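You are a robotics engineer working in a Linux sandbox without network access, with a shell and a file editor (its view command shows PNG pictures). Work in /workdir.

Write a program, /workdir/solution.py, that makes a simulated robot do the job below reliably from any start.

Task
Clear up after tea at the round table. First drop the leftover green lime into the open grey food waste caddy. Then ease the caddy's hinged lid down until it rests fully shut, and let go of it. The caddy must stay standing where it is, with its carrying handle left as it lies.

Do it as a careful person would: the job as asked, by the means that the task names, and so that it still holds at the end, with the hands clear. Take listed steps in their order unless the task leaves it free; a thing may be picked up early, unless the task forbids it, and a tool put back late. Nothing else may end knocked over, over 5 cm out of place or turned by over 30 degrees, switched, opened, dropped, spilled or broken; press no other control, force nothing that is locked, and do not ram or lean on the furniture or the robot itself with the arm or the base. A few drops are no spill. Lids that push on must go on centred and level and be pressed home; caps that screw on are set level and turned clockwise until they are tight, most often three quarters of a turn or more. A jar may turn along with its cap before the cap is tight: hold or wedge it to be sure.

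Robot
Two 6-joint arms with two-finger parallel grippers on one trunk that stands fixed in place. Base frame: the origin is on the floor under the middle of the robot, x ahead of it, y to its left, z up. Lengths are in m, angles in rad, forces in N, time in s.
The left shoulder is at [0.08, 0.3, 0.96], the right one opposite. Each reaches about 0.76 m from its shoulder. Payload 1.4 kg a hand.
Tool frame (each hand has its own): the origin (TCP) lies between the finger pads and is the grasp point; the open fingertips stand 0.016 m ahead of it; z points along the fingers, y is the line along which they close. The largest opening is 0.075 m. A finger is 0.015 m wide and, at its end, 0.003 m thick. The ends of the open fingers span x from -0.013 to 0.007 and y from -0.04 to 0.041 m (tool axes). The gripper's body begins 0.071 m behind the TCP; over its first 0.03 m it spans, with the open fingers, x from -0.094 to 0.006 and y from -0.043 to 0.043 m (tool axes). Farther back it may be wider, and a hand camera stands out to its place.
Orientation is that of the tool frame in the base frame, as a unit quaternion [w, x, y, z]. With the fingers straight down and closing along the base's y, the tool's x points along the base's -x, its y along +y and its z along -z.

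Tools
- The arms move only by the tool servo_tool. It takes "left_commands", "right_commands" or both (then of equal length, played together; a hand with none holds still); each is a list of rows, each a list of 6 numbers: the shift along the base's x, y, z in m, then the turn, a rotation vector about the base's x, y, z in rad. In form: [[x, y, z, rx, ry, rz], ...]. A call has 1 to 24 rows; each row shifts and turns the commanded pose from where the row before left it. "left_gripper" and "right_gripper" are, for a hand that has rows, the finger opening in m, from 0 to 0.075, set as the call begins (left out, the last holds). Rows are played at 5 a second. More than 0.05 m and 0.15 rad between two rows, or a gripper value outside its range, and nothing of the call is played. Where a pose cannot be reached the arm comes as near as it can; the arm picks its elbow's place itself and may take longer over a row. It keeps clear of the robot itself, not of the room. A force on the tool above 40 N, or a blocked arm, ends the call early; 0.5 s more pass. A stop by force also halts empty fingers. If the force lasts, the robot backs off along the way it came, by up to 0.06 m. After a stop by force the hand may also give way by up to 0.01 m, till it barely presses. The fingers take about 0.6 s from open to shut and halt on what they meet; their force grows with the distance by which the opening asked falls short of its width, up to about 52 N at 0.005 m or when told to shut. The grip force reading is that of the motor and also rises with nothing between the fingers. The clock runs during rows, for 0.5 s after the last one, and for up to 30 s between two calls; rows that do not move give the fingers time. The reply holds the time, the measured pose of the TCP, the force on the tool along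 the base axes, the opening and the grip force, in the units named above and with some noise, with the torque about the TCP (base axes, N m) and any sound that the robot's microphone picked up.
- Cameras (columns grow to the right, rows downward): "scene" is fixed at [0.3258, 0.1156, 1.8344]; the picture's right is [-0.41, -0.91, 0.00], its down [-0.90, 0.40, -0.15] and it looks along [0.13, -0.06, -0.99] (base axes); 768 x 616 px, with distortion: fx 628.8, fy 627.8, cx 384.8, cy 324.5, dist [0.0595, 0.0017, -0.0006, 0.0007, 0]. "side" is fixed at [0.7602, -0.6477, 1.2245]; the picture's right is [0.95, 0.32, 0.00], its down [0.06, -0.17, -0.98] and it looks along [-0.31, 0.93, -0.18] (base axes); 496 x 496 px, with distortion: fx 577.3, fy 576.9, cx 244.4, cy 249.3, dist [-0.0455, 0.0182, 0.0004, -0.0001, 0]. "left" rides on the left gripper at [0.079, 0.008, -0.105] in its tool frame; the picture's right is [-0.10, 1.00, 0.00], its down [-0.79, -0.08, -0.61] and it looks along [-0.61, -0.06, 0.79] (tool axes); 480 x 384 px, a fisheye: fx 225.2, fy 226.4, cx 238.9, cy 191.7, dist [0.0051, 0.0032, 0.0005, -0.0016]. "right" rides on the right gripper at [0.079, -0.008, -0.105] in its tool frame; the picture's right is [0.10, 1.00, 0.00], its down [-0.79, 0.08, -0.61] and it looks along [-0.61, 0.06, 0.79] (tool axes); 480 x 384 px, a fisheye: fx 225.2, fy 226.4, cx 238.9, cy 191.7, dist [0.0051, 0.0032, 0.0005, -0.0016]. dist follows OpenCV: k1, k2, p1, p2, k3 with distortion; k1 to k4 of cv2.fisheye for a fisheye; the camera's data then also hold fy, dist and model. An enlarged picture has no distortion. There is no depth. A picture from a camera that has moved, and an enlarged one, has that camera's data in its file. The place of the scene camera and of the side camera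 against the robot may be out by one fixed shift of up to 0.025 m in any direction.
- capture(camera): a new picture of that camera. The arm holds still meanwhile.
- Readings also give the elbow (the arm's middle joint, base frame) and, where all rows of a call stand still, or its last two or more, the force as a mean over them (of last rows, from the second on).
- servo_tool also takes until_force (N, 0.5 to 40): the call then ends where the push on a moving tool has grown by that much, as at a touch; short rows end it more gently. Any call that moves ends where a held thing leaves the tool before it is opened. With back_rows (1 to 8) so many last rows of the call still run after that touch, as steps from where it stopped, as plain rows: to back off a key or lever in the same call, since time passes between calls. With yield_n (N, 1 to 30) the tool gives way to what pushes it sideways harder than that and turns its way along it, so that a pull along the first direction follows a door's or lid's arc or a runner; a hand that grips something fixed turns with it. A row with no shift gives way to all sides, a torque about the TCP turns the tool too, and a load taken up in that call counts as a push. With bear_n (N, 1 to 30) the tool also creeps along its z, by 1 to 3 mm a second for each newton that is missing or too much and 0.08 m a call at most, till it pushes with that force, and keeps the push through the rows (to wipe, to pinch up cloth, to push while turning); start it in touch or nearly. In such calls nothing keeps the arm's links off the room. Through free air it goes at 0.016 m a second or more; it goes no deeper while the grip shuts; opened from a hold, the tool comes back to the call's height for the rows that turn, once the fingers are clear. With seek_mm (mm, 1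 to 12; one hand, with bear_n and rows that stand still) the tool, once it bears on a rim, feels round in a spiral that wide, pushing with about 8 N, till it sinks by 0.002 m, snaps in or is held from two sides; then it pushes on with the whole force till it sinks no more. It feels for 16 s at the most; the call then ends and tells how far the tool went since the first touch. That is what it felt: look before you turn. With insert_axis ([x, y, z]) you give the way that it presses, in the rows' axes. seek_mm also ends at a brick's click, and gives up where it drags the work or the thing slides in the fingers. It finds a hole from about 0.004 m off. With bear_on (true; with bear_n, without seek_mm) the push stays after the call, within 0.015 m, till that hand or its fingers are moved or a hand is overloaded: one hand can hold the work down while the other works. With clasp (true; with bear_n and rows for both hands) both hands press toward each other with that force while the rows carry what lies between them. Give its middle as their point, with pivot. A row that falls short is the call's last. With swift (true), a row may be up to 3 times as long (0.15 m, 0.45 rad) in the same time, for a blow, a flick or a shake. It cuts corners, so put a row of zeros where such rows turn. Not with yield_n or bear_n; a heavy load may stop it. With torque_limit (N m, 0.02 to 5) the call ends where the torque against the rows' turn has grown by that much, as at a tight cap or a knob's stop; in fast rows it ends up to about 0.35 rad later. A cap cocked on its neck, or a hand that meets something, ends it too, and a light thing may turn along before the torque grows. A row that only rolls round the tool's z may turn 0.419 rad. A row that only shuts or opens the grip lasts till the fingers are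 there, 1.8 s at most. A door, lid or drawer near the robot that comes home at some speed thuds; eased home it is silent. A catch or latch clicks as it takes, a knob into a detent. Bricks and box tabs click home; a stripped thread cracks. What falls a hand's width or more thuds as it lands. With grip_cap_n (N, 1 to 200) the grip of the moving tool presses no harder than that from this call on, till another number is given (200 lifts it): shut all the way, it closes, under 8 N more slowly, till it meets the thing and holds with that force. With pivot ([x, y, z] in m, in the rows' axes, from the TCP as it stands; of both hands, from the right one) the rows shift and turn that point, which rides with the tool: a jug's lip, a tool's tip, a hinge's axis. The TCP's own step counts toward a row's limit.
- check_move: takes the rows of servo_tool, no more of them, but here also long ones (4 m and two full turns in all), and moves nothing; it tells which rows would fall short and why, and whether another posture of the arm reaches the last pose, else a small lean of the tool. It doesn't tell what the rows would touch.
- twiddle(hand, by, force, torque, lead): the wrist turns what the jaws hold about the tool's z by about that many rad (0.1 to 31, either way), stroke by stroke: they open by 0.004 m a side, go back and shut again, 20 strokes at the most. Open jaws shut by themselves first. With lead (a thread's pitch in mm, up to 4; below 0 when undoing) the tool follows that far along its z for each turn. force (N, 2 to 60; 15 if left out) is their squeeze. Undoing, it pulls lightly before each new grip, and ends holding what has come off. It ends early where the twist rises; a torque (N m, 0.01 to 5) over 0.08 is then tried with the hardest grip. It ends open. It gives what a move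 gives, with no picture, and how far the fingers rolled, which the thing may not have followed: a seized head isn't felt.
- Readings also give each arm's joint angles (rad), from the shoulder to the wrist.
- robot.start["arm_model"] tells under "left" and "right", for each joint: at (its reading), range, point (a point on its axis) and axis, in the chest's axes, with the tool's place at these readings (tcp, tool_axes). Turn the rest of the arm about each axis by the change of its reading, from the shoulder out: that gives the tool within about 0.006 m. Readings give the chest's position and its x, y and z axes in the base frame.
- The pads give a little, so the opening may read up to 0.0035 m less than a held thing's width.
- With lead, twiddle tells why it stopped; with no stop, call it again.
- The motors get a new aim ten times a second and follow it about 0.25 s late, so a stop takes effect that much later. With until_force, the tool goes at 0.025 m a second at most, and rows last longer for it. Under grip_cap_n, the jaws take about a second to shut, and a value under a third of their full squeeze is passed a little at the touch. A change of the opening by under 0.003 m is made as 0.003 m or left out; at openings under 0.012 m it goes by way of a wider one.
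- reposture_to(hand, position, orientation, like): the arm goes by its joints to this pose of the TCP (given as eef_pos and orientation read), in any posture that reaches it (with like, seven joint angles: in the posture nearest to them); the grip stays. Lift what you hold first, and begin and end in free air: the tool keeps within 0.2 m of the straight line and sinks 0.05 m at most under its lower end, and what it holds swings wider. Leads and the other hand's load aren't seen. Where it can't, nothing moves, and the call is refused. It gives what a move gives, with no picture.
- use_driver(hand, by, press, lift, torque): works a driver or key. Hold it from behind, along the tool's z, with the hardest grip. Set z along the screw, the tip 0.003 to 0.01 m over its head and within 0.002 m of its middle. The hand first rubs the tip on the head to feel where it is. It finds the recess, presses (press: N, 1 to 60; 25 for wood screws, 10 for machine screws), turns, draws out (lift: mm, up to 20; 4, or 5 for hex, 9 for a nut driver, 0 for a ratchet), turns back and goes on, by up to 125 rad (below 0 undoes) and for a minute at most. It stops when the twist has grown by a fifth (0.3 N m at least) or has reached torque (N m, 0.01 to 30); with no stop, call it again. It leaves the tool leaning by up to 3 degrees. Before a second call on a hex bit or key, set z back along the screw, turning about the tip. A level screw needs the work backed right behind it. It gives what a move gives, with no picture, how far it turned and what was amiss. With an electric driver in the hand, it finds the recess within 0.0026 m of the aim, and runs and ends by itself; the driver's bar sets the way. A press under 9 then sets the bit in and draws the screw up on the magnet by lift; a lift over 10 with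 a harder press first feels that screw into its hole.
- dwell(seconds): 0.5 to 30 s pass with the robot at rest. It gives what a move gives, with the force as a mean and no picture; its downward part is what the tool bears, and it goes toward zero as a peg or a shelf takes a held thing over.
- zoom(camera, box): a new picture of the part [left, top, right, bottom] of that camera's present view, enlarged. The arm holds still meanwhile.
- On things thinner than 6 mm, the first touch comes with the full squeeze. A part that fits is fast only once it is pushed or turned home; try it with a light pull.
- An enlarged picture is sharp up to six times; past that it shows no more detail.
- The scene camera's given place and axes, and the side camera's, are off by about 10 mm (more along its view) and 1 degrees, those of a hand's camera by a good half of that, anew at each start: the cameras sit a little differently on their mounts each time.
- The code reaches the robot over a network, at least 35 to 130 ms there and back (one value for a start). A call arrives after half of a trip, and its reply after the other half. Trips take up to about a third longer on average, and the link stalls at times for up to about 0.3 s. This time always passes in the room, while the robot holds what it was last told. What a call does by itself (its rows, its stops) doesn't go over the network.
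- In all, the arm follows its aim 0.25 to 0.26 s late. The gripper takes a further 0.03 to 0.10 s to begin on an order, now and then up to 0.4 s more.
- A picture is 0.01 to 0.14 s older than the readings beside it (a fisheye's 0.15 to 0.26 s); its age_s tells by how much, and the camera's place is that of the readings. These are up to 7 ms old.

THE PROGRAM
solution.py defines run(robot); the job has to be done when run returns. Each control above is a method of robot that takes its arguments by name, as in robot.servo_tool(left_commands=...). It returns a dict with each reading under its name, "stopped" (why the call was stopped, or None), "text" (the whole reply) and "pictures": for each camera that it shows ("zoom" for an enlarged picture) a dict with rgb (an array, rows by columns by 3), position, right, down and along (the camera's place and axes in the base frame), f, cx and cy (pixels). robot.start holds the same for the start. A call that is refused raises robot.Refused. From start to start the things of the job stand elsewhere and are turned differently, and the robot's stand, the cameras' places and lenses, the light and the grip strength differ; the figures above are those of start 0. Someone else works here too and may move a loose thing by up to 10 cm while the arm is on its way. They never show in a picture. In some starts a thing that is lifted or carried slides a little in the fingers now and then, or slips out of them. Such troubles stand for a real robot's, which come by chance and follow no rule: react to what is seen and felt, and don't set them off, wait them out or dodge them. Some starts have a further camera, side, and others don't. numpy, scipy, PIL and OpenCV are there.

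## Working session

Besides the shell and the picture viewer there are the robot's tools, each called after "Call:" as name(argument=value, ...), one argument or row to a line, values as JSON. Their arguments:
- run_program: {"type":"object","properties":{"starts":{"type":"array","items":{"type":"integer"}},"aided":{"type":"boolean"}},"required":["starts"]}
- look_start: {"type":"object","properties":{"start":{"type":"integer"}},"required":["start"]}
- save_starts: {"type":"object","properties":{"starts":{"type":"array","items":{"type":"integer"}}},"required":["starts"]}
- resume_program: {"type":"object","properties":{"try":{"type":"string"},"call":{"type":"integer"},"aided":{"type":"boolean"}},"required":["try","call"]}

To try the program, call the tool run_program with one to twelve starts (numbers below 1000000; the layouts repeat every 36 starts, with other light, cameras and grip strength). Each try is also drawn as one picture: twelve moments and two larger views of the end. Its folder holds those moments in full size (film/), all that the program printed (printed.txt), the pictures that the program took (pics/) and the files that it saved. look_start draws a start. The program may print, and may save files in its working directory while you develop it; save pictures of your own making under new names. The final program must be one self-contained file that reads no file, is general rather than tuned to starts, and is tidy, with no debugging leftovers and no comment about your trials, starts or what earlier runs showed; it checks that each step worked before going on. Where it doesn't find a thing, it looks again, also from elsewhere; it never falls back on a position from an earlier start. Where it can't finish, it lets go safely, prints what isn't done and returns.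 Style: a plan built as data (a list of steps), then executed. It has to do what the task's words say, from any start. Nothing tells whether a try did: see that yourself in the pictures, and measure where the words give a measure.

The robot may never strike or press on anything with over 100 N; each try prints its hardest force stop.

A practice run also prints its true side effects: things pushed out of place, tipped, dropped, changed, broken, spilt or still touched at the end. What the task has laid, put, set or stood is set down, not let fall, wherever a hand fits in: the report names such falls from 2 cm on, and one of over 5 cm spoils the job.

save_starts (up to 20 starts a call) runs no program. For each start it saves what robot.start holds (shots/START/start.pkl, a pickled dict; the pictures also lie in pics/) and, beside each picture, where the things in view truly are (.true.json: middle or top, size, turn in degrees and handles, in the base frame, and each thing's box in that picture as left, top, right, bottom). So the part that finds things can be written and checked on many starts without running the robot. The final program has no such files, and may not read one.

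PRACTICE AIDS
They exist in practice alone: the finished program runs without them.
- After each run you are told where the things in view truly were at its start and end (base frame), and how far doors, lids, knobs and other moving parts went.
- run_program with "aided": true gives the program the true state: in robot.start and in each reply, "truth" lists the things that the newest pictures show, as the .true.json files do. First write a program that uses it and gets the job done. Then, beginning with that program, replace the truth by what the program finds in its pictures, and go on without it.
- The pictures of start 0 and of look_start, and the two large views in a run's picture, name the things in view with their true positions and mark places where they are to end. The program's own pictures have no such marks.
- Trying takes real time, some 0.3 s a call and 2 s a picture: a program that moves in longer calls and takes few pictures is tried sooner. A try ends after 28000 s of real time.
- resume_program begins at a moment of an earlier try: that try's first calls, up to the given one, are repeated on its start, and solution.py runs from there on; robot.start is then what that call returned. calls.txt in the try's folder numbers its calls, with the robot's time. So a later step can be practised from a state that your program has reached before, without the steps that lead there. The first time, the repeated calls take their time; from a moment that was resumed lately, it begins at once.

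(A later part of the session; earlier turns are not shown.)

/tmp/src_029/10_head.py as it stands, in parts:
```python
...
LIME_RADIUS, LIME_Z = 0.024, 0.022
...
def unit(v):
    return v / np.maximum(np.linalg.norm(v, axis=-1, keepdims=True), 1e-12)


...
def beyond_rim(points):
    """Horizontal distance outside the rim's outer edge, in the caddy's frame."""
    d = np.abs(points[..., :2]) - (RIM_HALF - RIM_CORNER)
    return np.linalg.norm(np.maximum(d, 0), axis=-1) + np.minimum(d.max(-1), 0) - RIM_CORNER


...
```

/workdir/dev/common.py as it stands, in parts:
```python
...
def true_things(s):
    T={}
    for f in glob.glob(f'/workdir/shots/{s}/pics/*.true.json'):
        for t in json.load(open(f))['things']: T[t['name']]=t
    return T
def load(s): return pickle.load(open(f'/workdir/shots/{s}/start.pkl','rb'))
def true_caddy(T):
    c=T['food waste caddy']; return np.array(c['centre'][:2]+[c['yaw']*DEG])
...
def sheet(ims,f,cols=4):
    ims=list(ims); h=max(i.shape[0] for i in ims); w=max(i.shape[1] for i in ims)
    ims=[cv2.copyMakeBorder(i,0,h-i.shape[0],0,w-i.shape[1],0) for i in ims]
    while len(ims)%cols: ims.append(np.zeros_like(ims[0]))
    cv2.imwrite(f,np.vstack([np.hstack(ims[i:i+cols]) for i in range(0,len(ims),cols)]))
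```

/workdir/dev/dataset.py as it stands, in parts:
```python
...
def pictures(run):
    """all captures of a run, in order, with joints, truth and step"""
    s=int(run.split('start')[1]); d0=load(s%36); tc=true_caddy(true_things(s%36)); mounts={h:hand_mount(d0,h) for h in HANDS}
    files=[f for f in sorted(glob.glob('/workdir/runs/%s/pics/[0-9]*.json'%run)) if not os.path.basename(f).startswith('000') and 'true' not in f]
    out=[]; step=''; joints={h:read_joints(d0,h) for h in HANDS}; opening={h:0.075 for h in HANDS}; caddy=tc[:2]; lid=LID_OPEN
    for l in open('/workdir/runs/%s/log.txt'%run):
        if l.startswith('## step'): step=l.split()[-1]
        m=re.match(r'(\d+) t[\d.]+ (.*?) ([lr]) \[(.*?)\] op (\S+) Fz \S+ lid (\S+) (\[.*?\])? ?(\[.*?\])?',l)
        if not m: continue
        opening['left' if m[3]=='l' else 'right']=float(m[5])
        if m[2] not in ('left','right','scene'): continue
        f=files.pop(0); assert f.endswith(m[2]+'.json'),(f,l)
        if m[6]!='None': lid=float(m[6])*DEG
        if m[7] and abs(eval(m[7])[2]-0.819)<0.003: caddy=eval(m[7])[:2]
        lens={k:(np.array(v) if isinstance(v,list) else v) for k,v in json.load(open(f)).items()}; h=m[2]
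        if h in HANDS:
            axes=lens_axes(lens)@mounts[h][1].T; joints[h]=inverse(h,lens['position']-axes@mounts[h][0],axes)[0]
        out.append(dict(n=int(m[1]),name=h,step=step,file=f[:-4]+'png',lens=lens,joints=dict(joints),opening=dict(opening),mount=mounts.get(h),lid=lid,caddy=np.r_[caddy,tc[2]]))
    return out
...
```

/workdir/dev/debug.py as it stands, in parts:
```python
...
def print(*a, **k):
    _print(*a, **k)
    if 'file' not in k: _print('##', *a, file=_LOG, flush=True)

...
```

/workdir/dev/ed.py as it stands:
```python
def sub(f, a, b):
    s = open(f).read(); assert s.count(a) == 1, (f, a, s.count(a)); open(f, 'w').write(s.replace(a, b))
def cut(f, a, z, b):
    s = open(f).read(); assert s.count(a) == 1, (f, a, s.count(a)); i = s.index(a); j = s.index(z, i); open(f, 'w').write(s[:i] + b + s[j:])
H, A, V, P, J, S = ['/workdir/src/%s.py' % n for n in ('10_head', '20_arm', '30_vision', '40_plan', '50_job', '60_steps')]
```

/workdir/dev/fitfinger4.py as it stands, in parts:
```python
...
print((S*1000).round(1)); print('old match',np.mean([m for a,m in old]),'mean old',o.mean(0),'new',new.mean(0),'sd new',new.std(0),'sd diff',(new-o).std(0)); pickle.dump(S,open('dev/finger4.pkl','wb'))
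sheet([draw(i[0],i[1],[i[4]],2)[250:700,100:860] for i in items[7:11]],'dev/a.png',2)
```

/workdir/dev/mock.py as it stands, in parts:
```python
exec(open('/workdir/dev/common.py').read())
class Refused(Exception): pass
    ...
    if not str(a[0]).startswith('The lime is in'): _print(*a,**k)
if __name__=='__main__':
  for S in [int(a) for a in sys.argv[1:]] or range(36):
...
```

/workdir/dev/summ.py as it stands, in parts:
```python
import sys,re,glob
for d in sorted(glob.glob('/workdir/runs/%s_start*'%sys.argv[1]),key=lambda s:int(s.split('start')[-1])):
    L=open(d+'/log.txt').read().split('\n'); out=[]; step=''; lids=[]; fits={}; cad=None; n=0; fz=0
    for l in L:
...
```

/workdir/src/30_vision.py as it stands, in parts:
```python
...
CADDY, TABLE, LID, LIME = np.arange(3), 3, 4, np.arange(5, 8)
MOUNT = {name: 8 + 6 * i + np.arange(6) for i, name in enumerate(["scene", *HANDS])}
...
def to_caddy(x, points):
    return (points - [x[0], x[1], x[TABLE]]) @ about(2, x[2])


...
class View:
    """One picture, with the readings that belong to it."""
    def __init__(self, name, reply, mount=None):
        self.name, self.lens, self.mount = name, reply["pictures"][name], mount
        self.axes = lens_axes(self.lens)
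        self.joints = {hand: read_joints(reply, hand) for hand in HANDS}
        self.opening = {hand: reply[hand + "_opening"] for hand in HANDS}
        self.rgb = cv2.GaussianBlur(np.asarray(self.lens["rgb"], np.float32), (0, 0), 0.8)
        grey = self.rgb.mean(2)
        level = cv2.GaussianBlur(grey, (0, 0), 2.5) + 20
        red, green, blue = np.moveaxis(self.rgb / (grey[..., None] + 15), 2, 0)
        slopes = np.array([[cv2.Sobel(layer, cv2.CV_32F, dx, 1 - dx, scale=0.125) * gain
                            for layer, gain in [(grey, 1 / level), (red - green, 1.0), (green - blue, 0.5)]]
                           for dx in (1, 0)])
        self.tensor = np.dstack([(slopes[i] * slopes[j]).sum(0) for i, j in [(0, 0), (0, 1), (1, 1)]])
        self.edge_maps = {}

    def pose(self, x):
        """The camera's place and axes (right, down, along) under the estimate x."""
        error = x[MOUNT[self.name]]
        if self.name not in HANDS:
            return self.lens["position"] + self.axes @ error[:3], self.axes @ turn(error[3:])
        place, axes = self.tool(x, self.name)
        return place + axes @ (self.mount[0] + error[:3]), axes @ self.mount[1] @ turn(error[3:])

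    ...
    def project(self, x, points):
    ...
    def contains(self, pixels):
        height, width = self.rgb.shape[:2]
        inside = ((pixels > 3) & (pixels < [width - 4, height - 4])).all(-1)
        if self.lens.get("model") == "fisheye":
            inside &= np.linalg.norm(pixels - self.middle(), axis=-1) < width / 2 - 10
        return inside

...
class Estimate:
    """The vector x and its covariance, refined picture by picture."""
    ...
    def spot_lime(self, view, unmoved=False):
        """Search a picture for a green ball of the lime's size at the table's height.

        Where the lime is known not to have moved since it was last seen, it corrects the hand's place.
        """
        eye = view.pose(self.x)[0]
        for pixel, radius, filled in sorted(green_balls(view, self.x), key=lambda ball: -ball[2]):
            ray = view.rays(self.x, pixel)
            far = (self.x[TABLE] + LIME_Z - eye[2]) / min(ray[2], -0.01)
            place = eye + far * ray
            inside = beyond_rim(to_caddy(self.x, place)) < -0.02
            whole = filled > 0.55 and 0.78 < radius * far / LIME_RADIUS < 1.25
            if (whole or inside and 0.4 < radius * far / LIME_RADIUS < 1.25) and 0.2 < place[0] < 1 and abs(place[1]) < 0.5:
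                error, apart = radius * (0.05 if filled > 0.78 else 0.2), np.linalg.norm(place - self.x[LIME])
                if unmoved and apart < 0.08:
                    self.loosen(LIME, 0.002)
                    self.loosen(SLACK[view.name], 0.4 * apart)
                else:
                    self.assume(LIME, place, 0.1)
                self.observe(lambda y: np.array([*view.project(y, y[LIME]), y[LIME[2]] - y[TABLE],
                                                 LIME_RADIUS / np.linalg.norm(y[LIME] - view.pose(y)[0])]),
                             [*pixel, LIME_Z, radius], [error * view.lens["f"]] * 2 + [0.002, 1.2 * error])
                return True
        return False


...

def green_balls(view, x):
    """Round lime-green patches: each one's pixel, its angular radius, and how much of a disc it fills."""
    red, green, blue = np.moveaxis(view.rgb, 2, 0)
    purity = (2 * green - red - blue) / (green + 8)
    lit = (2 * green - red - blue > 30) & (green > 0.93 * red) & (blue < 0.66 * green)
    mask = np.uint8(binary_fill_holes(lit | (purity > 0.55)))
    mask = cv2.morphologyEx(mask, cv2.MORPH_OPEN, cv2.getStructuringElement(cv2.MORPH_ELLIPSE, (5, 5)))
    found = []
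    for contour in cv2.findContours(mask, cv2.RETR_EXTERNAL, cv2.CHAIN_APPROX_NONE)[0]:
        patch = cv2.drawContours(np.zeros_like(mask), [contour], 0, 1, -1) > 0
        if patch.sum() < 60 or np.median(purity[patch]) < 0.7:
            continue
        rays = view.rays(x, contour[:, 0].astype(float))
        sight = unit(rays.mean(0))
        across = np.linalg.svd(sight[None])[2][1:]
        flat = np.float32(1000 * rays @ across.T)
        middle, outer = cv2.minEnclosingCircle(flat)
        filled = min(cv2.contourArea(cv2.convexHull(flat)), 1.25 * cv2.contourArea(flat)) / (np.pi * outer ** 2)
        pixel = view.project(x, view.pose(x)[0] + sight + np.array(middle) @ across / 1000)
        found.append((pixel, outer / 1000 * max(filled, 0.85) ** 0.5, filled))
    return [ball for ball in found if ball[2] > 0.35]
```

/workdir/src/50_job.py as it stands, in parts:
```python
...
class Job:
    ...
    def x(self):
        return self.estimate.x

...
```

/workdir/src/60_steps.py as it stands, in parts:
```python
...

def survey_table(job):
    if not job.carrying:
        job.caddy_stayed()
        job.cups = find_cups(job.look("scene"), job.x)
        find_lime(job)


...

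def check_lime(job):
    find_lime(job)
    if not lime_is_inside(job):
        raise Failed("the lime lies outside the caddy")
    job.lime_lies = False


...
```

View /tmp/s.png

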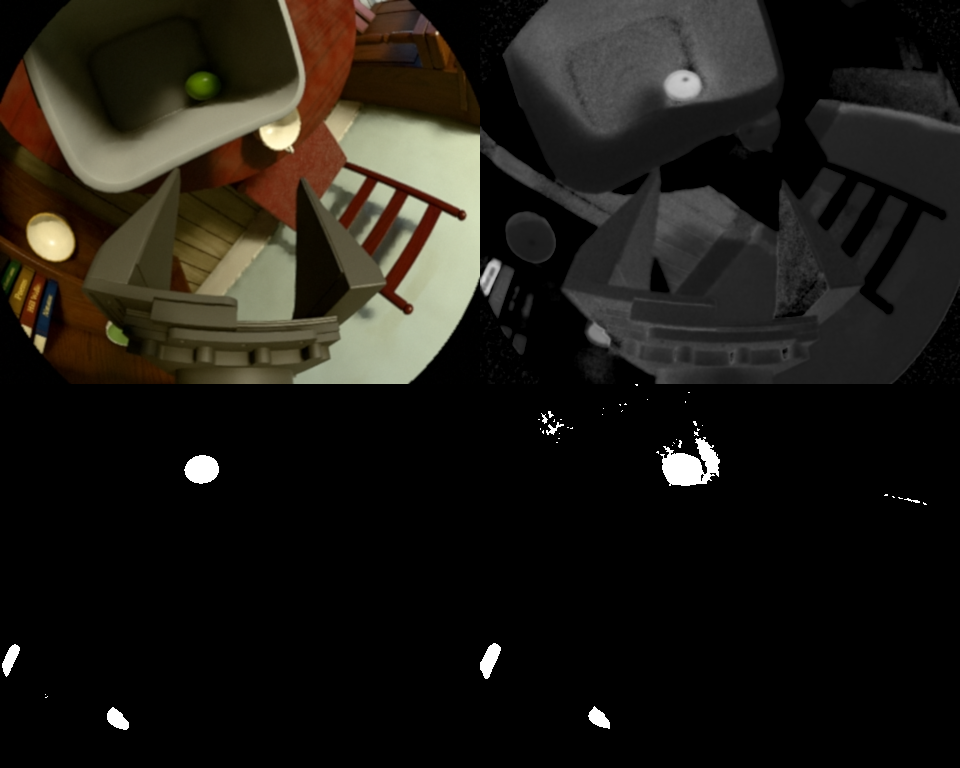

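```bash
cd /workdir; export OMP_NUM_THREADS=1 OPENBLAS_NUM_THREADS=1; cp -r src /tmp/src_033; cat dev/debug.py; cat > dev/t_lime6.py <<'E'
exec(open('/workdir/dev/common.py').read())
import re
from multiprocessing import Pool
base=load(0)
def one(d):
    out=[]; truth={}; L=None; rng=np.random.default_rng(len(d)+int(d.split('start')[-1])); seq=[]
    s=int(d.split('start')[-1])%36; C=true_caddy(true_things(s)); step=''
    files=[f for f in sorted(glob.glob(d+'/pics/[0-9]*.json')) if not os.path.basename(f).startswith('000') and 'true' not in f]
    for l in open(d+'/log.txt'):
        if l.startswith('## step'): step=l.split()[-1]
        m=re.match(r'(\d+) t[\d.]+ (.*?) ([lr]) \[(.*?)\] op (\S+) Fz \S+ lid (\S+) (\[.*?\])? ?(\[.*?\])?',l)
        if not m: continue
        if m[8]: L=eval(m[8])
        if m[7] and abs(eval(m[7])[2]-0.819)<0.003: C=np.r_[eval(m[7])[:2],C[2]]
        if m[2] not in ('left','right','scene') or not files: continue
        f=files.pop(0)
        if not f.endswith(m[2]+'.json') or m[6]!='108.0' or L is None or L[2]>0.77: continue
        inside=beyond_rim(to_caddy(np.r_[C,0.725],np.array(L)))<-0.02
        if WHICH=='in' and not (inside and step in('check_lime','survey_table')) or WHICH=='out' and inside: continue
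        lens=json.load(open(f)); lens={k:(np.array(v) if isinstance(v,list) else v) for k,v in lens.items()}; rgb=cv2.imread(f[:-4]+'png')[...,::-1]
        for a in range(AUG):
            g=np.exp(rng.normal(size=3)*[0.08,0.03,0.12]+rng.normal()*0.25) if a else np.ones(3); off=rng.uniform(-6,2) if a else 0
            lens['rgb']=np.uint8(np.clip(rgb*g+off,0,255))
            v=View('scene',{**base,'pictures':{'scene':lens}}); E=Estimate(); E.x[CADDY]=C
            for i in MOUNT['scene']: E.cov[i,i]=1e-12
            u=v.project(E.x,np.array(L)); ok=E.spot_lime(v)
            if not ok and not v.contains(u): continue
            err=np.linalg.norm(E.x[LIME]-L) if ok else -1
            c=v.project(E.x,E.x[LIME]) if ok else u; far=np.linalg.norm((E.x[LIME] if ok else L)-lens['position']); r=LIME_RADIUS/far*lens['f']
            k=30/max(r,8)*(1 if ok else 0.5); M=np.float32([[k,0,48-k*c[0]],[0,k,48-k*c[1]]])
            im=cv2.warpAffine((255*(lens['rgb'][...,::-1]/255.)**0.6).astype('u1'),M,(96,96))
            cv2.putText(im,'%s %s%s'%(d.split('start')[-1],m[1],m[2][0]),(1,10),0,0.38,(255,255,0),1)
            out.append((m[2],ok,err,a,(d,m[1]),im))
    return out
WHICH=sys.argv[1]; AUG=int(sys.argv[2])
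if __name__=='__main__':
    R=sum(Pool(2).map(one,sum([sorted(glob.glob('runs/%s_start*'%a)) for a in sys.argv[4:]],[])),[])
    pickle.dump(R,open('/tmp/lime_%s.pkl'%sys.argv[3],'wb'))
    for sc in (True,False):
        for aug in (False,True):
            Q=[r for r in R if (r[0]=='scene')==sc and (r[3]>0)==aug]; print('scene' if sc else 'hand','aug' if aug else 'plain',len(Q),'found',sum(r[1] for r in Q),'far off',sum(r[2]>0.06 for r in Q))
    sel=[r for r in R if r[2]>0.06][:15]+[r for r in R if not r[1] and r[3]==0][:105]
    if sel: sheet([r[5] for r in sel],'dev/a.png',15)
E
time timeout 560 python dev/t_lime6.py in 5 old_in '01[5-9]' '02*' '03*'
```

```text
# ---- practice instrumentation
import time as _time, pickle as _pickle
np.set_printoptions(precision=3, suppress=True, linewidth=200)
_LOG = open('log.txt', 'w'); _N = [0]; _REC = []
def _log(*a): print(*a, file=_LOG, flush=True)
def _truth(r): return {t['name']: t for t in r.get('truth', [])}
_call = Job.call
def _c(self, control, **a):
    self.reading = {k: v for k, v in self.reading.items() if k != 'heard'}
    r = _call(self, control, **a); _N[0] += 1; T = _truth(r); h = self.hand or 'left'
    rows = a.get(h + '_commands')
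    if 'seconds' in a and not r.get('heard'): return r
    _log(_N[0], 't%.1f' % r['clock'], a.get('camera') or ('rows%d d%s' % (len(rows), (np.sum(rows, 0)[:3] * 1000).round()) if rows else list(a)), h[0], np.array(r[h + '_eef_pos']), 'op', r[h + '_opening'], 'Fz', r[h + '_wrist_force'][2],
         'lid', T.get('food waste caddy lid', {}).get('now'), T.get('food waste caddy', {}).get('centre', ''), T.get('lime', {}).get('centre', ''), r.get('heard') or '', r['stopped'] or '', 'SHORT ' + r['text'].split('as the arm can')[-1][:130].replace('\n', ' ') if 'short' in r['text'] else '')
    return r
Job.call = _c
_bf = Estimate.best_fit; _last = [None]
def _b(self, *a, **k):
    _last[0] = _bf(self, *a, **k); return _last[0]
Estimate.best_fit = _b
_ab = Estimate.absorb
def _a(self, view, outline, least, starts=None):
    hand = getattr(outline, 'hand', view.name)
    x0, c0 = self.x.copy(), self.cov.copy(); ok = _ab(self, view, outline, least, starts); x = _last[0][0]; sh = ''
    if hand in HANDS:
        tcp = lambda y: to_caddy(y, view.tool(y, hand)[0])
        J = np.array([tcp(y) - tcp(self.x) for y in self.x + 1e-6 * np.eye(SIZE)]).T / 1e-6
        sh = 'tcp in caddy %s shift %s sd %s' % ((tcp(self.x) * 1000).round(), ((tcp(x) - tcp(x0)) * 1000).round(1), (np.sqrt(np.diag(J @ self.cov @ J.T)) * 1000).round(1))
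    pl, al = outline(view, x)
    _log('   fit', view.name, 'caddy' if outline is caddy_outline else 'fing' + outline.hand[0], ok, 'match %.2f n %d lid %.1f' % (_last[0][2], len(al), x[LID] / DEG), sh)
    if outline is caddy_outline or view.name == 'scene':
        im = (255 * (np.asarray(view.lens['rgb'])[..., ::-1] / 255.) ** 0.7).astype('u1')
        if len(al):
            for u in view.project(x, pl(x)): cv2.circle(im, tuple(np.int32(u * 8)), 8, (0, 255, 0) if ok else (0, 0, 255), -1, cv2.LINE_AA, 3)
        cv2.putText(im, '%d %.2f' % (_N[0], _last[0][2]), (5, 22), 0, 0.7, (255, 255, 0), 2); cv2.imwrite('fit_%03d_%s%s.jpg' % (_N[0], view.name, '' if outline is caddy_outline else '_' + hand), im)
    return ok
Estimate.absorb = _a
_sl = Estimate.spot_lime
def _s(self, view, **k):
    ok = _sl(self, view, **k); _log('   lime', view.name, ok, self.x[LIME], [(round(b[1], 3), round(b[2], 2)) for b in green_balls(view, self.x)][:4]); return ok
Estimate.spot_lime = _s
_ch = Job.choose
def _h(self, plan):
    def p(planner):
        out = plan(planner); _log('   plan', planner.hand, '%.2f' % out[0], out[1]); return out
    return _ch(self, p)
Job.choose = _h
_print = print
def print(*a, **k):
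    _print(*a, **k)
    if 'file' not in k: _print('##', *a, file=_LOG, flush=True)

_mv = Job.play
def _m(self, hand, path, *a, **k):
    _mv(self, hand, path, *a, **k)
    _log('      err', ((forward(hand, read_joints(self.reading, hand))[0] - forward(hand, path[-1])[0]) * 1000).round(1), ((read_joints(self.reading, hand) - path[-1]) / DEG).round(1))
Job.play = _m
def _wrap(f):
    def g(job):
        _log('## step', f.__name__); f(job)
    return g
_W = {f: _wrap(f) for _, f, _ in PLAN}
PLAN = [(n, _W[f], _W[b]) for n, f, b in PLAN]

_STEP = ['']
_log0 = _log
def _log(*a):
    if a and a[0] == '## step': _STEP[0] = a[1]
    _log0(*a)
_cc = Estimate.check_caddy
def _k(self, view, *a, **k):
    x0, c0 = self.x.copy(), self.cov.copy(); ok = _cc(self, view, *a, **k)
    _pickle.dump(dict(step=_STEP[0], x0=x0, cov0=c0, x=self.x.copy(), cov=self.cov.copy(), name=view.name, lens=view.lens, mount=view.mount, joints=view.joints, opening=view.opening, ok=ok), open('chk_%03d_%s.pkl' % (_N[0], view.name), 'wb'))
    return ok
Estimate.check_caddy = _kmultiprocessing.pool.RemoteTraceback: 
"""
Traceback (most recent call last):
  File "/workdir/dev/t_lime6.py", line 9, in one
    for l in open(d+'/log.txt'):
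             ~~~~^^^^^^^^^^^^^^
FileNotFoundError: [Errno 2] No such file or directory: 'runs/024_start16/log.txt'
"""

The above exception was the direct cause of the following exception:

Traceback (most recent call last):
  File "/workdir/dev/t_lime6.py", line 37, in <module>
    R=sum(Pool(2).map(one,sum([sorted(glob.glob('runs/%s_start*'%a)) for a in sys.argv[4:]],[])),[])
          ~~~~~~~~~~~^^^^^^^^^^^^^^^^^^^^^^^^^^^^^^^^^^^^^^^^^^^^^^^^^^^^^^^^^^^^^^^^^^^^^^^^^^^
FileNotFoundError: [Errno 2] No such file or directory: 'runs/024_start16/log.txt'

real	0m18.281s
user	0m25.786s
sys	0m2.475s
```

```bash
cd /workdir; export OMP_NUM_THREADS=1 OPENBLAS_NUM_THREADS=1; python - <<'E'
exec(open('dev/ed.py').read())
sub('dev/t_lime6.py',"    out=[]; truth={}; L=None; rng","    if not os.path.exists(d+'/log.txt'): return []\n    out=[]; truth={}; L=None; rng")
E
time timeout 560 python dev/t_lime6.py in 5 old_in '01[5-9]' '02*' '03*'
```

```text
scene plain 99 found 32 far off 1
scene aug 396 found 150 far off 4
hand plain 48 found 33 far off 0
hand aug 192 found 128 far off 1
real	0m20.731s
user	0m27.961s
sys	0m2.640s
```

View /workdir/dev/a.png

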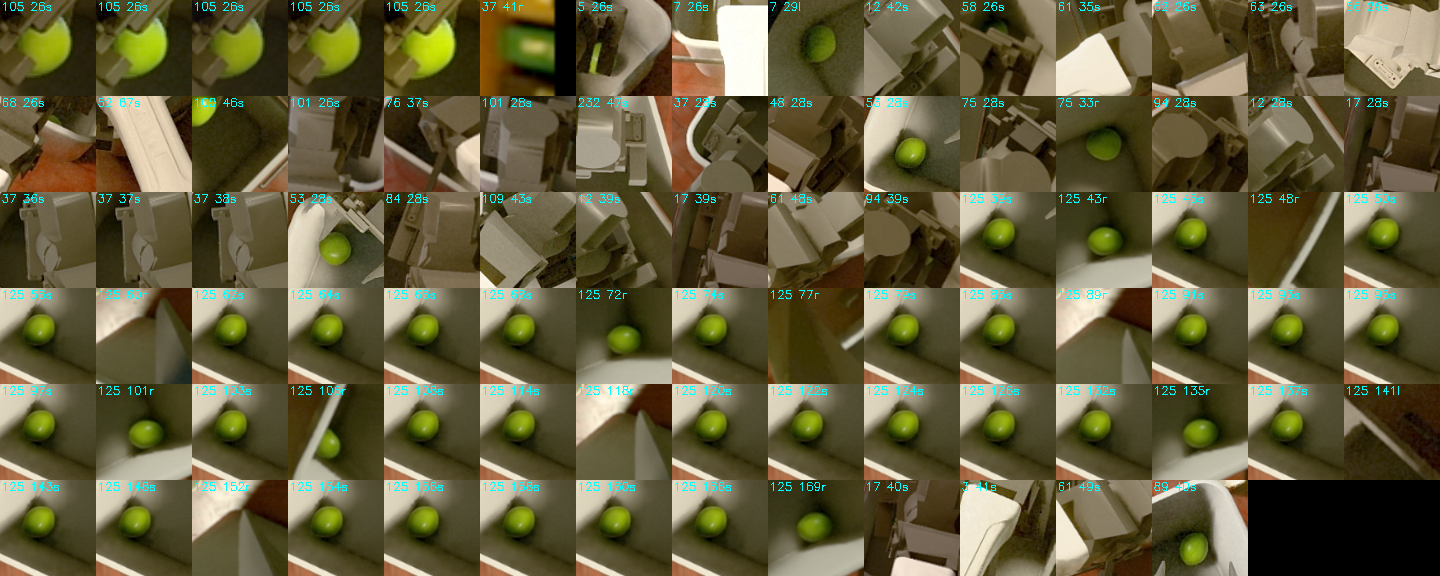

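```bash
cd /workdir; export OMP_NUM_THREADS=1 OPENBLAS_NUM_THREADS=1; (timeout 500 python dev/t_lime6.py out 2 old_out '02[1-9]' '03*'; cp dev/a.png /tmp/old_out.png) ; python - <<'E'
exec(open('dev/ed.py').read())
s=open(V).read(); i=s.index("def green_balls(view, x):")
open(V,'w').write(s[:i]+'''def green_balls(view, x):
    """Round lime-green patches: each one's pixel, its angular radius, and how much of a disc it fills.

    The loosest rule for the colour comes first; the stricter ones part the lime from a tinted shadow.
    """
    red, green, blue = np.moveaxis(view.rgb, 2, 0)
    purity = (2 * green - red - blue) / (green + 8)
    lit = (2 * green - red - blue > 30) & (green > 0.93 * red) & (blue < 0.66 * green)
    found = []
    for mask in [lit | (purity > 0.55), purity > 0.7, purity > 0.85, purity > 1.0]:
        balls = [enclosing_ball(view, x, contour) for contour, patch in patches(mask) if np.median(purity[patch]) > 0.7]
        found += sorted((ball for ball in balls if ball[2] > 0.35), key=lambda ball: -ball[2])
    return found


def patches(mask):
    """The contour and the pixels of each of a mask's larger patches."""
    mask = cv2.morphologyEx(np.uint8(binary_fill_holes(mask)), cv2.MORPH_OPEN,
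                            cv2.getStructuringElement(cv2.MORPH_ELLIPSE, (5, 5)))
    for contour in cv2.findContours(mask, cv2.RETR_EXTERNAL, cv2.CHAIN_APPROX_NONE)[0]:
        patch = cv2.drawContours(np.zeros_like(mask), [contour], 0, 1, -1) > 0
        if patch.sum() >= 60:
            yield contour[:, 0].astype(float), patch


def enclosing_ball(view, x, contour):
    rays = view.rays(x, contour)
    sight = unit(rays.mean(0))
    across = np.linalg.svd(sight[None])[2][1:]
    flat = np.float32(1000 * rays @ across.T)
    middle, outer = cv2.minEnclosingCircle(flat)
    filled = min(cv2.contourArea(cv2.convexHull(flat)), 1.25 * cv2.contourArea(flat)) / (np.pi * outer ** 2)
    pixel = view.project(x, view.pose(x)[0] + sight + np.array(middle) @ across / 1000)
    return pixel, outer / 1000 * max(filled, 0.85) ** 0.5, filled

''')
sub(V,"in sorted(green_balls(view, self.x), key=lambda ball: -ball[2]):","in green_balls(view, self.x):")
E
timeout 500 python dev/t_lime6.py out 2 new_out '02[1-9]' '03*'; cp dev/a.png /tmp/new_out.png;  timeout 560 python dev/t_lime6.py in 5 new_in '01[5-9]' '02*' '03*'
```

```text
scene plain 723 found 513 far off 0
scene aug 723 found 513 far off 0
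hand plain 299 found 269 far off 1
hand aug 299 found 267 far off 1
scene plain 723 found 513 far off 0
scene aug 723 found 519 far off 2
hand plain 299 found 269 far off 1
hand aug 299 found 267 far off 1
scene plain 99 found 68 far off 2
scene aug 396 found 271 far off 11
hand plain 48 found 41 far off 0
hand aug 192 found 167 far off 4
```

View /workdir/dev/a.png

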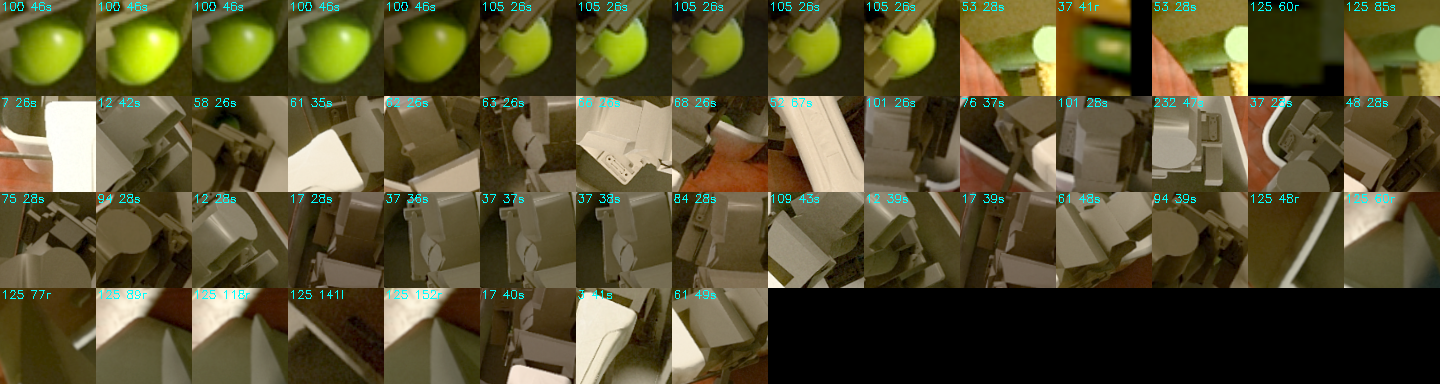

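View /tmp/new_out.png

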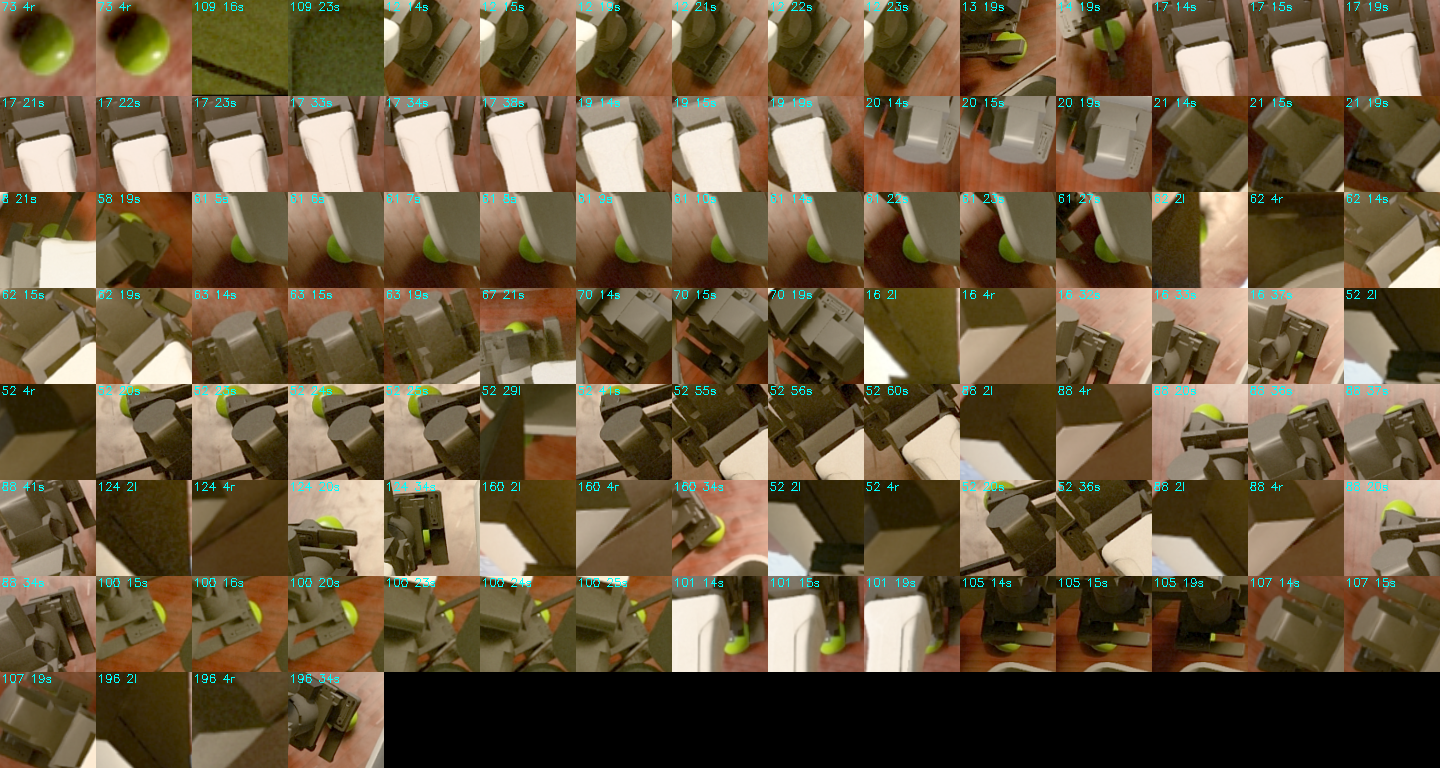

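```bash
cd /workdir; export OMP_NUM_THREADS=1 OPENBLAS_NUM_THREADS=1; cat > dev/t_lime7.py <<'E'
exec(open('/workdir/dev/common.py').read())
import re
from multiprocessing import Pool
base=load(0)
def cands(view,x):
    red, green, blue = np.moveaxis(view.rgb, 2, 0)
    purity = (2 * green - red - blue) / (green + 8)
    lit = (2 * green - red - blue > 30) & (green > 0.93 * red) & (blue < 0.66 * green)
    eye=view.pose(x)[0]
    for k,mask in enumerate([lit | (purity > 0.55), purity > 0.7, purity > 0.85, purity > 1.0]):
        for contour,patch in patches(mask):
            if np.median(purity[patch])<0.7: continue
            pixel,radius,filled=enclosing_ball(view,x,contour)
            ray = view.rays(x, pixel); far = (x[TABLE] + LIME_Z - eye[2]) / min(ray[2], -0.01); place = eye + far * ray
            inside = beyond_rim(to_caddy(x, place)) < -0.02; ratio=radius * far / LIME_RADIUS
            whole = filled > 0.55 and 0.78 < ratio < 1.25
            if filled>0.35 and (whole or inside and 0.4 < ratio < 1.25) and 0.2 < place[0] < 1 and abs(place[1]) < 0.5:
                p8=np.uint8(patch); ring=(cv2.dilate(p8,np.ones((11,11)))>0)&~(cv2.dilate(p8,np.ones((5,5)))>0)
                yield pixel,radius,place,[k,inside,filled,ratio,np.median(purity[patch]),np.median(purity[ring]),np.percentile(purity[ring],80),np.percentile((2*green-red-blue)[patch],90),np.percentile(green[patch],90)]
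def one(d):
    if not os.path.exists(d+'/log.txt'): return []
    out=[]; truth={}; L=None; rng=np.random.default_rng(len(d)+int(d.split('start')[-1])); seq=[]
    s=int(d.split('start')[-1])%36; C=true_caddy(true_things(s)); step=''
    files=[f for f in sorted(glob.glob(d+'/pics/[0-9]*.json')) if not os.path.basename(f).startswith('000') and 'true' not in f]
    for l in open(d+'/log.txt'):
        if l.startswith('## step'): step=l.split()[-1]
        m=re.match(r'(\d+) t[\d.]+ (.*?) ([lr]) \[(.*?)\] op (\S+) Fz \S+ lid (\S+) (\[.*?\])? ?(\[.*?\])?',l)
        if not m: continue
        if m[8]: L=eval(m[8])
        if m[7] and abs(eval(m[7])[2]-0.819)<0.003: C=np.r_[eval(m[7])[:2],C[2]]
        if m[2] not in ('left','right','scene') or not files: continue
        f=files.pop(0)
        if not f.endswith(m[2]+'.json') or m[6]!='108.0' or L is None or L[2]>0.77: continue
        if m[2]=='scene' and rng.uniform()<0.6 and step!='check_lime': continue
        lens=json.load(open(f)); lens={k:(np.array(v) if isinstance(v,list) else v) for k,v in lens.items()}; rgb=cv2.imread(f[:-4]+'png')[...,::-1]
        for a in range(4):
            g=np.exp(rng.normal(size=3)*[0.08,0.03,0.12]+rng.normal()*0.25) if a else np.ones(3); off=rng.uniform(-6,2) if a else 0
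            lens['rgb']=np.uint8(np.clip(rgb*g+off,0,255))
            v=View('scene',{**base,'pictures':{'scene':lens}}); E=Estimate(); E.x[CADDY]=C
            seen=False
            for c,r,place,st in cands(v,E.x):
                good=np.linalg.norm(place-L)<0.09
                if good and seen: continue
                seen|=good
                k=25/max(r*lens['f'],6); M=np.float32([[k,0,48-k*c[0]],[0,k,48-k*c[1]]])
                im=cv2.warpAffine((255*(lens['rgb'][...,::-1]/255.)**0.6).astype('u1'),M,(96,96))
                cv2.putText(im,'%s %s%s a%d'%(d.split('start')[-1],m[1],m[2][0],a),(1,10),0,0.33,(255,255,0),1)
                out.append((good,a,st,im,place))
    return out
if __name__=='__main__':
    R=sum(Pool(2).map(one,sum([sorted(glob.glob('runs/%s_start*'%a)) for a in sys.argv[1:]],[])),[])
    pickle.dump(R,open('/tmp/lime7.pkl','wb'))
    print('k inside filled ratio pur ring ring80 viv green')
    for good in (1,0):
        for ins in (0,1):
            Q=np.array([r[2]+[r[2][4]-r[2][5],r[2][4]-r[2][6]] for r in R if r[0]==good and r[2][1]==ins],float); print('good',good,'inside',ins,len(Q),'plain',sum(r[0]==good and r[2][1]==ins and r[1]==0 for r in R))
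            if len(Q): print(np.percentile(Q,[0,1,5,50,95,100],axis=0))
    sheet([r[3] for r in R if not r[0]][:120],'dev/a.png',15)
E
time timeout 570 python dev/t_lime7.py '02[1-9]' '03*'
```

```text
k inside filled ratio pur ring ring80 viv green
good 1 inside 0 1952 plain 487
[[  0.      0.      0.553   0.786   0.718  -2.922  -2.174  30.737  24.979   0.546   0.345]
 [  0.      0.      0.617   0.811   0.758  -1.859  -1.376  46.515  38.833   0.817   0.467]
 [  0.      0.      0.694   0.867   0.811  -1.425  -1.065  63.74   55.61    0.95    0.651]
 [  0.      0.      0.886   1.017   0.998  -0.467  -0.193 168.46  170.594   1.469   1.176]
 [  0.      0.      0.925   1.088   1.127   0.014   0.272 271.182 254.999   2.451   2.07 ]
 [  1.      0.      0.937   1.232   1.258   0.413   0.584 327.846 255.      3.943   3.194]]
good 1 inside 1 582 plain 146
[[  0.      1.      0.364   0.405   0.739  -0.139  -0.054  23.17   19.947   0.122   0.038]
 [  0.      1.      0.392   0.485   0.757  -0.071  -0.002  30.933  26.425   0.456   0.369]
 [  0.      1.      0.472   0.721   0.817   0.012   0.103  36.427  30.757   0.547   0.467]
 [  0.      1.      0.806   1.045   1.002   0.297   0.397  84.019  72.733   0.692   0.596]
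 [  1.      1.      0.925   1.175   1.144   0.531   0.624 201.923 177.232   0.925   0.828]
 [  2.      1.      0.949   1.245   1.23    0.66    0.759 321.051 255.      1.065   1.044]]
good 0 inside 0 52 plain 8
[[  0.      0.      0.553   0.781   0.702  -0.446  -0.089  28.18   23.672   0.03    0.012]
 [  0.      0.      0.554   0.781   0.704  -0.446  -0.076  29.46   29.054   0.064   0.025]
 [  0.      0.      0.557   0.785   0.72   -0.345  -0.026  36.184  40.459   0.236   0.041]
 [  1.      0.      0.593   0.846   0.82    0.439   0.573  65.471  76.592   0.394   0.227]
 [  2.      0.      0.633   1.114   0.967   0.564   0.815 106.006 152.131   1.282   0.972]
 [  2.      0.      0.689   1.205   0.989   0.687   0.839 142.489 157.627   1.435   1.078]]
good 0 inside 1 2 plain 0
[[ 1.     1.     0.428  0.621  0.707  0.676  0.694 21.602 20.973  0.024  0.   ]
 [ 1.     1.     0.429  0.625  0.708  0.676  0.694 21.642 21.041  0.025  0.   ]
 [ 1.     1.     0.436  0.643  0.708  0.676  0.695 21.801 21.312  0.025  0.001]
 [ 1.     1.     0.513  0.846  0.713  0.68   0.701 23.594 24.367  0.034  0.013]
 [ 1.     1.     0.591  1.049  0.719  0.683  0.707 25.387 27.421  0.042  0.024]
 [ 1.     1.     0.599  1.072  0.719  0.683  0.707 25.586 27.761  0.043  0.025]]
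real	1m51.277s
user	3m15.855s
sys	0m7.820s
```

View /workdir/dev/a.png

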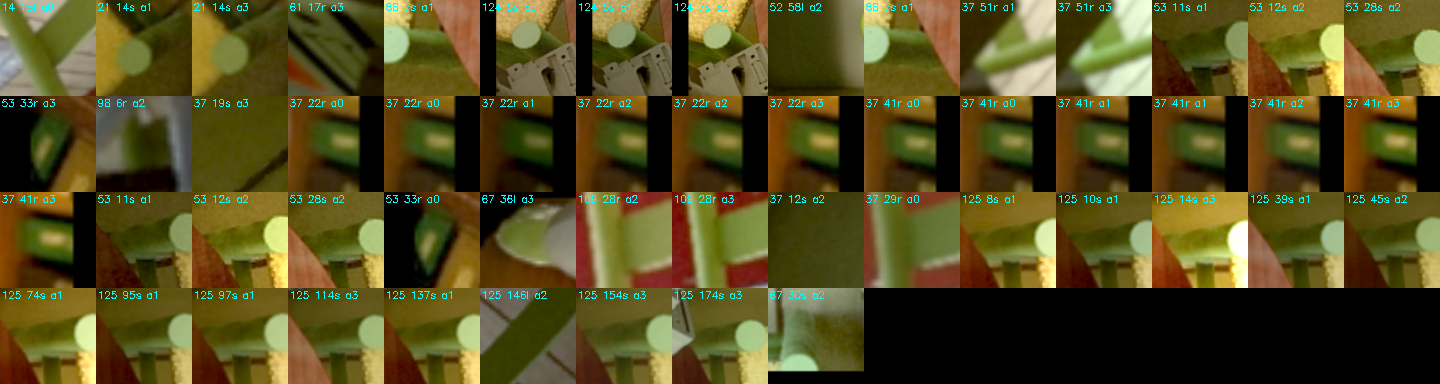

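```bash
cd /workdir; export OMP_NUM_THREADS=1 OPENBLAS_NUM_THREADS=1; cat > /tmp/v.py <<'E'
exec(open('/workdir/dev/common.py').read())
T=true_things(0); print({k:v for k,v in T.items() if 'table' in k}, list(T))
A=[]
for s in range(36):
    T=true_things(s); A.append([*T['lime']['centre'][:2],*T['food waste caddy']['centre'][:2]])
A=np.array(A); print(A.min(0),A.max(0))
R=pickle.load(open('/tmp/lime7.pkl','rb'))
for r in R:
    if not r[0]: print(r[1],r[4][:2],np.array(r[2],float))
E
timeout 100 python /tmp/v.py
```

```text
{} ['lime', 'food waste caddy', 'food waste caddy lid', 'food waste caddy handle', 'marigold teacup']
[ 0.324 -0.044  0.425 -0.216] [0.752 0.26  0.676 0.095]
0 [0.262 0.486] [ 2.     0.     0.593  0.801  0.875  0.381  0.838 61.982 63.387]
1 [0.227 0.189] [ 1.     0.     0.558  0.892  0.762  0.485  0.575 69.385 81.329]
3 [0.224 0.189] [ 1.     0.     0.562  0.829  0.753  0.478  0.589 73.548 88.121]
3 [ 0.831 -0.496] [ 1.     0.     0.563  0.888  0.75   0.528  0.629 34.551 38.173]
1 [0.626 0.271] [ 1.     0.     0.559  0.823  0.809  0.54   0.572 75.945 79.388]
0 [0.598 0.343] [  0.      0.      0.574   1.15    0.702   0.27    0.331  67.393 123.939]
1 [0.597 0.343] [  0.      0.      0.582   1.177   0.732   0.329   0.42   68.402 113.878]
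2 [0.597 0.342] [  0.      0.      0.568   1.205   0.749   0.333   0.405  98.427 157.627]
2 [ 0.523 -0.043] [ 1.     1.     0.428  1.072  0.719  0.676  0.694 21.602 20.973]
1 [0.626 0.271] [ 1.     0.     0.559  0.823  0.809  0.54   0.572 75.945 79.388]
1 [0.22  0.112] [  1.      0.      0.599   0.863   0.822   0.212   0.386  97.79  121.701]
3 [0.22  0.112] [  2.      0.      0.603   0.863   0.977   0.427   0.585 142.489 150.199]
1 [0.29  0.161] [ 1.     0.     0.609  0.792  0.801  0.496  0.615 48.212 49.868]
2 [0.288 0.16 ] [  1.      0.      0.632   0.826   0.825   0.441   0.645  95.055 110.402]
2 [0.285 0.159] [ 1.     0.     0.587  0.881  0.858  0.524  0.669 73.986 77.42 ]
3 [ 0.233 -0.38 ] [ 0.     0.     0.556  0.781  0.902 -0.048  0.18  44.206 53.245]
2 [0.93  0.108] [ 0.     0.     0.586  0.858  0.706  0.086  0.185 37.519 46.525]
3 [ 0.665 -0.465] [ 1.     0.     0.621  0.787  0.718  0.687  0.706 30.69  34.224]
0 [ 0.22  -0.467] [ 0.     0.     0.601  0.829  0.946 -0.106  0.15  56.971 72.861]
0 [ 0.219 -0.469] [ 1.     0.     0.615  0.797  0.961 -0.098  0.151 57.137 74.215]
1 [ 0.221 -0.467] [ 0.     0.     0.619  0.787  0.965 -0.274 -0.014 39.057 42.328]
2 [ 0.22  -0.468] [ 0.     0.     0.61   0.814  0.904 -0.245  0.052 51.478 70.85 ]
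2 [ 0.219 -0.47 ] [ 1.     0.     0.567  0.781  0.962 -0.127  0.052 51.91  51.141]
3 [ 0.219 -0.469] [ 0.     0.     0.625  0.802  0.904 -0.432 -0.063 60.012 87.542]
0 [ 0.217 -0.475] [ 0.     0.     0.605  0.911  0.936 -0.064  0.2   58.896 72.01 ]
0 [ 0.216 -0.475] [ 1.     0.     0.584  0.878  0.961 -0.045  0.153 58.972 75.403]
1 [ 0.216 -0.475] [ 0.     0.     0.624  0.878  0.883 -0.139  0.094 49.463 66.945]
1 [ 0.216 -0.476] [ 1.     0.     0.597  0.846  0.908 -0.154  0.02  49.543 69.504]
2 [ 0.216 -0.476] [ 0.     0.     0.618  0.885  0.864 -0.145  0.07  55.164 77.48 ]
3 [ 0.216 -0.475] [ 0.     0.     0.61   0.878  0.971 -0.446 -0.041 65.182 90.919]
3 [ 0.216 -0.476] [ 1.     0.     0.623  0.846  0.989 -0.446 -0.089 65.761 92.937]
1 [0.29  0.161] [ 1.     0.     0.606  0.792  0.801  0.496  0.616 48.246 49.838]
2 [0.288 0.16 ] [  1.      0.      0.634   0.826   0.824   0.441   0.646  95.027 110.092]
2 [0.287 0.159] [ 1.     0.     0.58   0.869  0.862  0.529  0.663 74.039 77.194]
0 [ 0.233 -0.387] [ 0.     0.     0.556  0.802  0.908 -0.018  0.183 50.677 62.931]
3 [ 0.349 -0.421] [ 0.     0.     0.604  1.085  0.722 -0.     0.149 69.173 91.505]
2 [0.229 0.478] [ 1.     0.     0.689  0.834  0.761  0.331  0.647 72.836 93.157]
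3 [0.222 0.497] [ 2.     0.     0.634  1.023  0.935  0.438  0.811 88.487 92.538]
2 [ 0.576 -0.1  ] [ 1.     1.     0.599  0.621  0.707  0.683  0.707 25.586 27.761]
0 [0.217 0.492] [ 2.     0.     0.633  0.859  0.905  0.52   0.82  64.746 66.908]
1 [0.267 0.142] [ 1.     0.     0.56   0.792  0.77   0.462  0.528 79.232 93.458]
1 [0.268 0.141] [ 1.     0.     0.586  0.858  0.794  0.54   0.58  58.268 64.447]
3 [0.267 0.14 ] [  1.      0.      0.565   0.802   0.806   0.445   0.502 130.312 157.235]
1 [0.268 0.142] [ 1.     0.     0.581  0.888  0.819  0.562  0.601 59.761 64.809]
2 [0.269 0.144] [ 1.     0.     0.571  0.885  0.791  0.538  0.62  59.069 64.081]
1 [0.268 0.142] [ 1.     0.     0.579  0.799  0.763  0.459  0.561 82.103 98.34 ]
1 [0.269 0.144] [ 1.     0.     0.589  0.877  0.795  0.544  0.638 60.335 64.812]
1 [0.267 0.144] [ 1.     0.     0.619  0.806  0.771  0.504  0.597 65.764 74.681]
3 [0.268 0.144] [ 1.     0.     0.588  0.901  0.806  0.549  0.674 67.476 73.09 ]
1 [0.268 0.143] [ 1.     0.     0.594  0.851  0.785  0.502  0.611 71.94  81.537]
2 [0.225 0.405] [ 2.     0.     0.553  0.785  0.877  0.335  0.839 28.18  23.672]
3 [0.266 0.144] [ 1.     0.     0.616  0.814  0.781  0.533  0.654 67.118 75.991]
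3 [0.262 0.145] [  1.      0.      0.569   0.979   0.823   0.566   0.68  115.269 154.493]
2 [0.222 0.2  ] [ 1.     0.     0.593  0.784  0.74   0.644  0.695 68.061 82.121]
```

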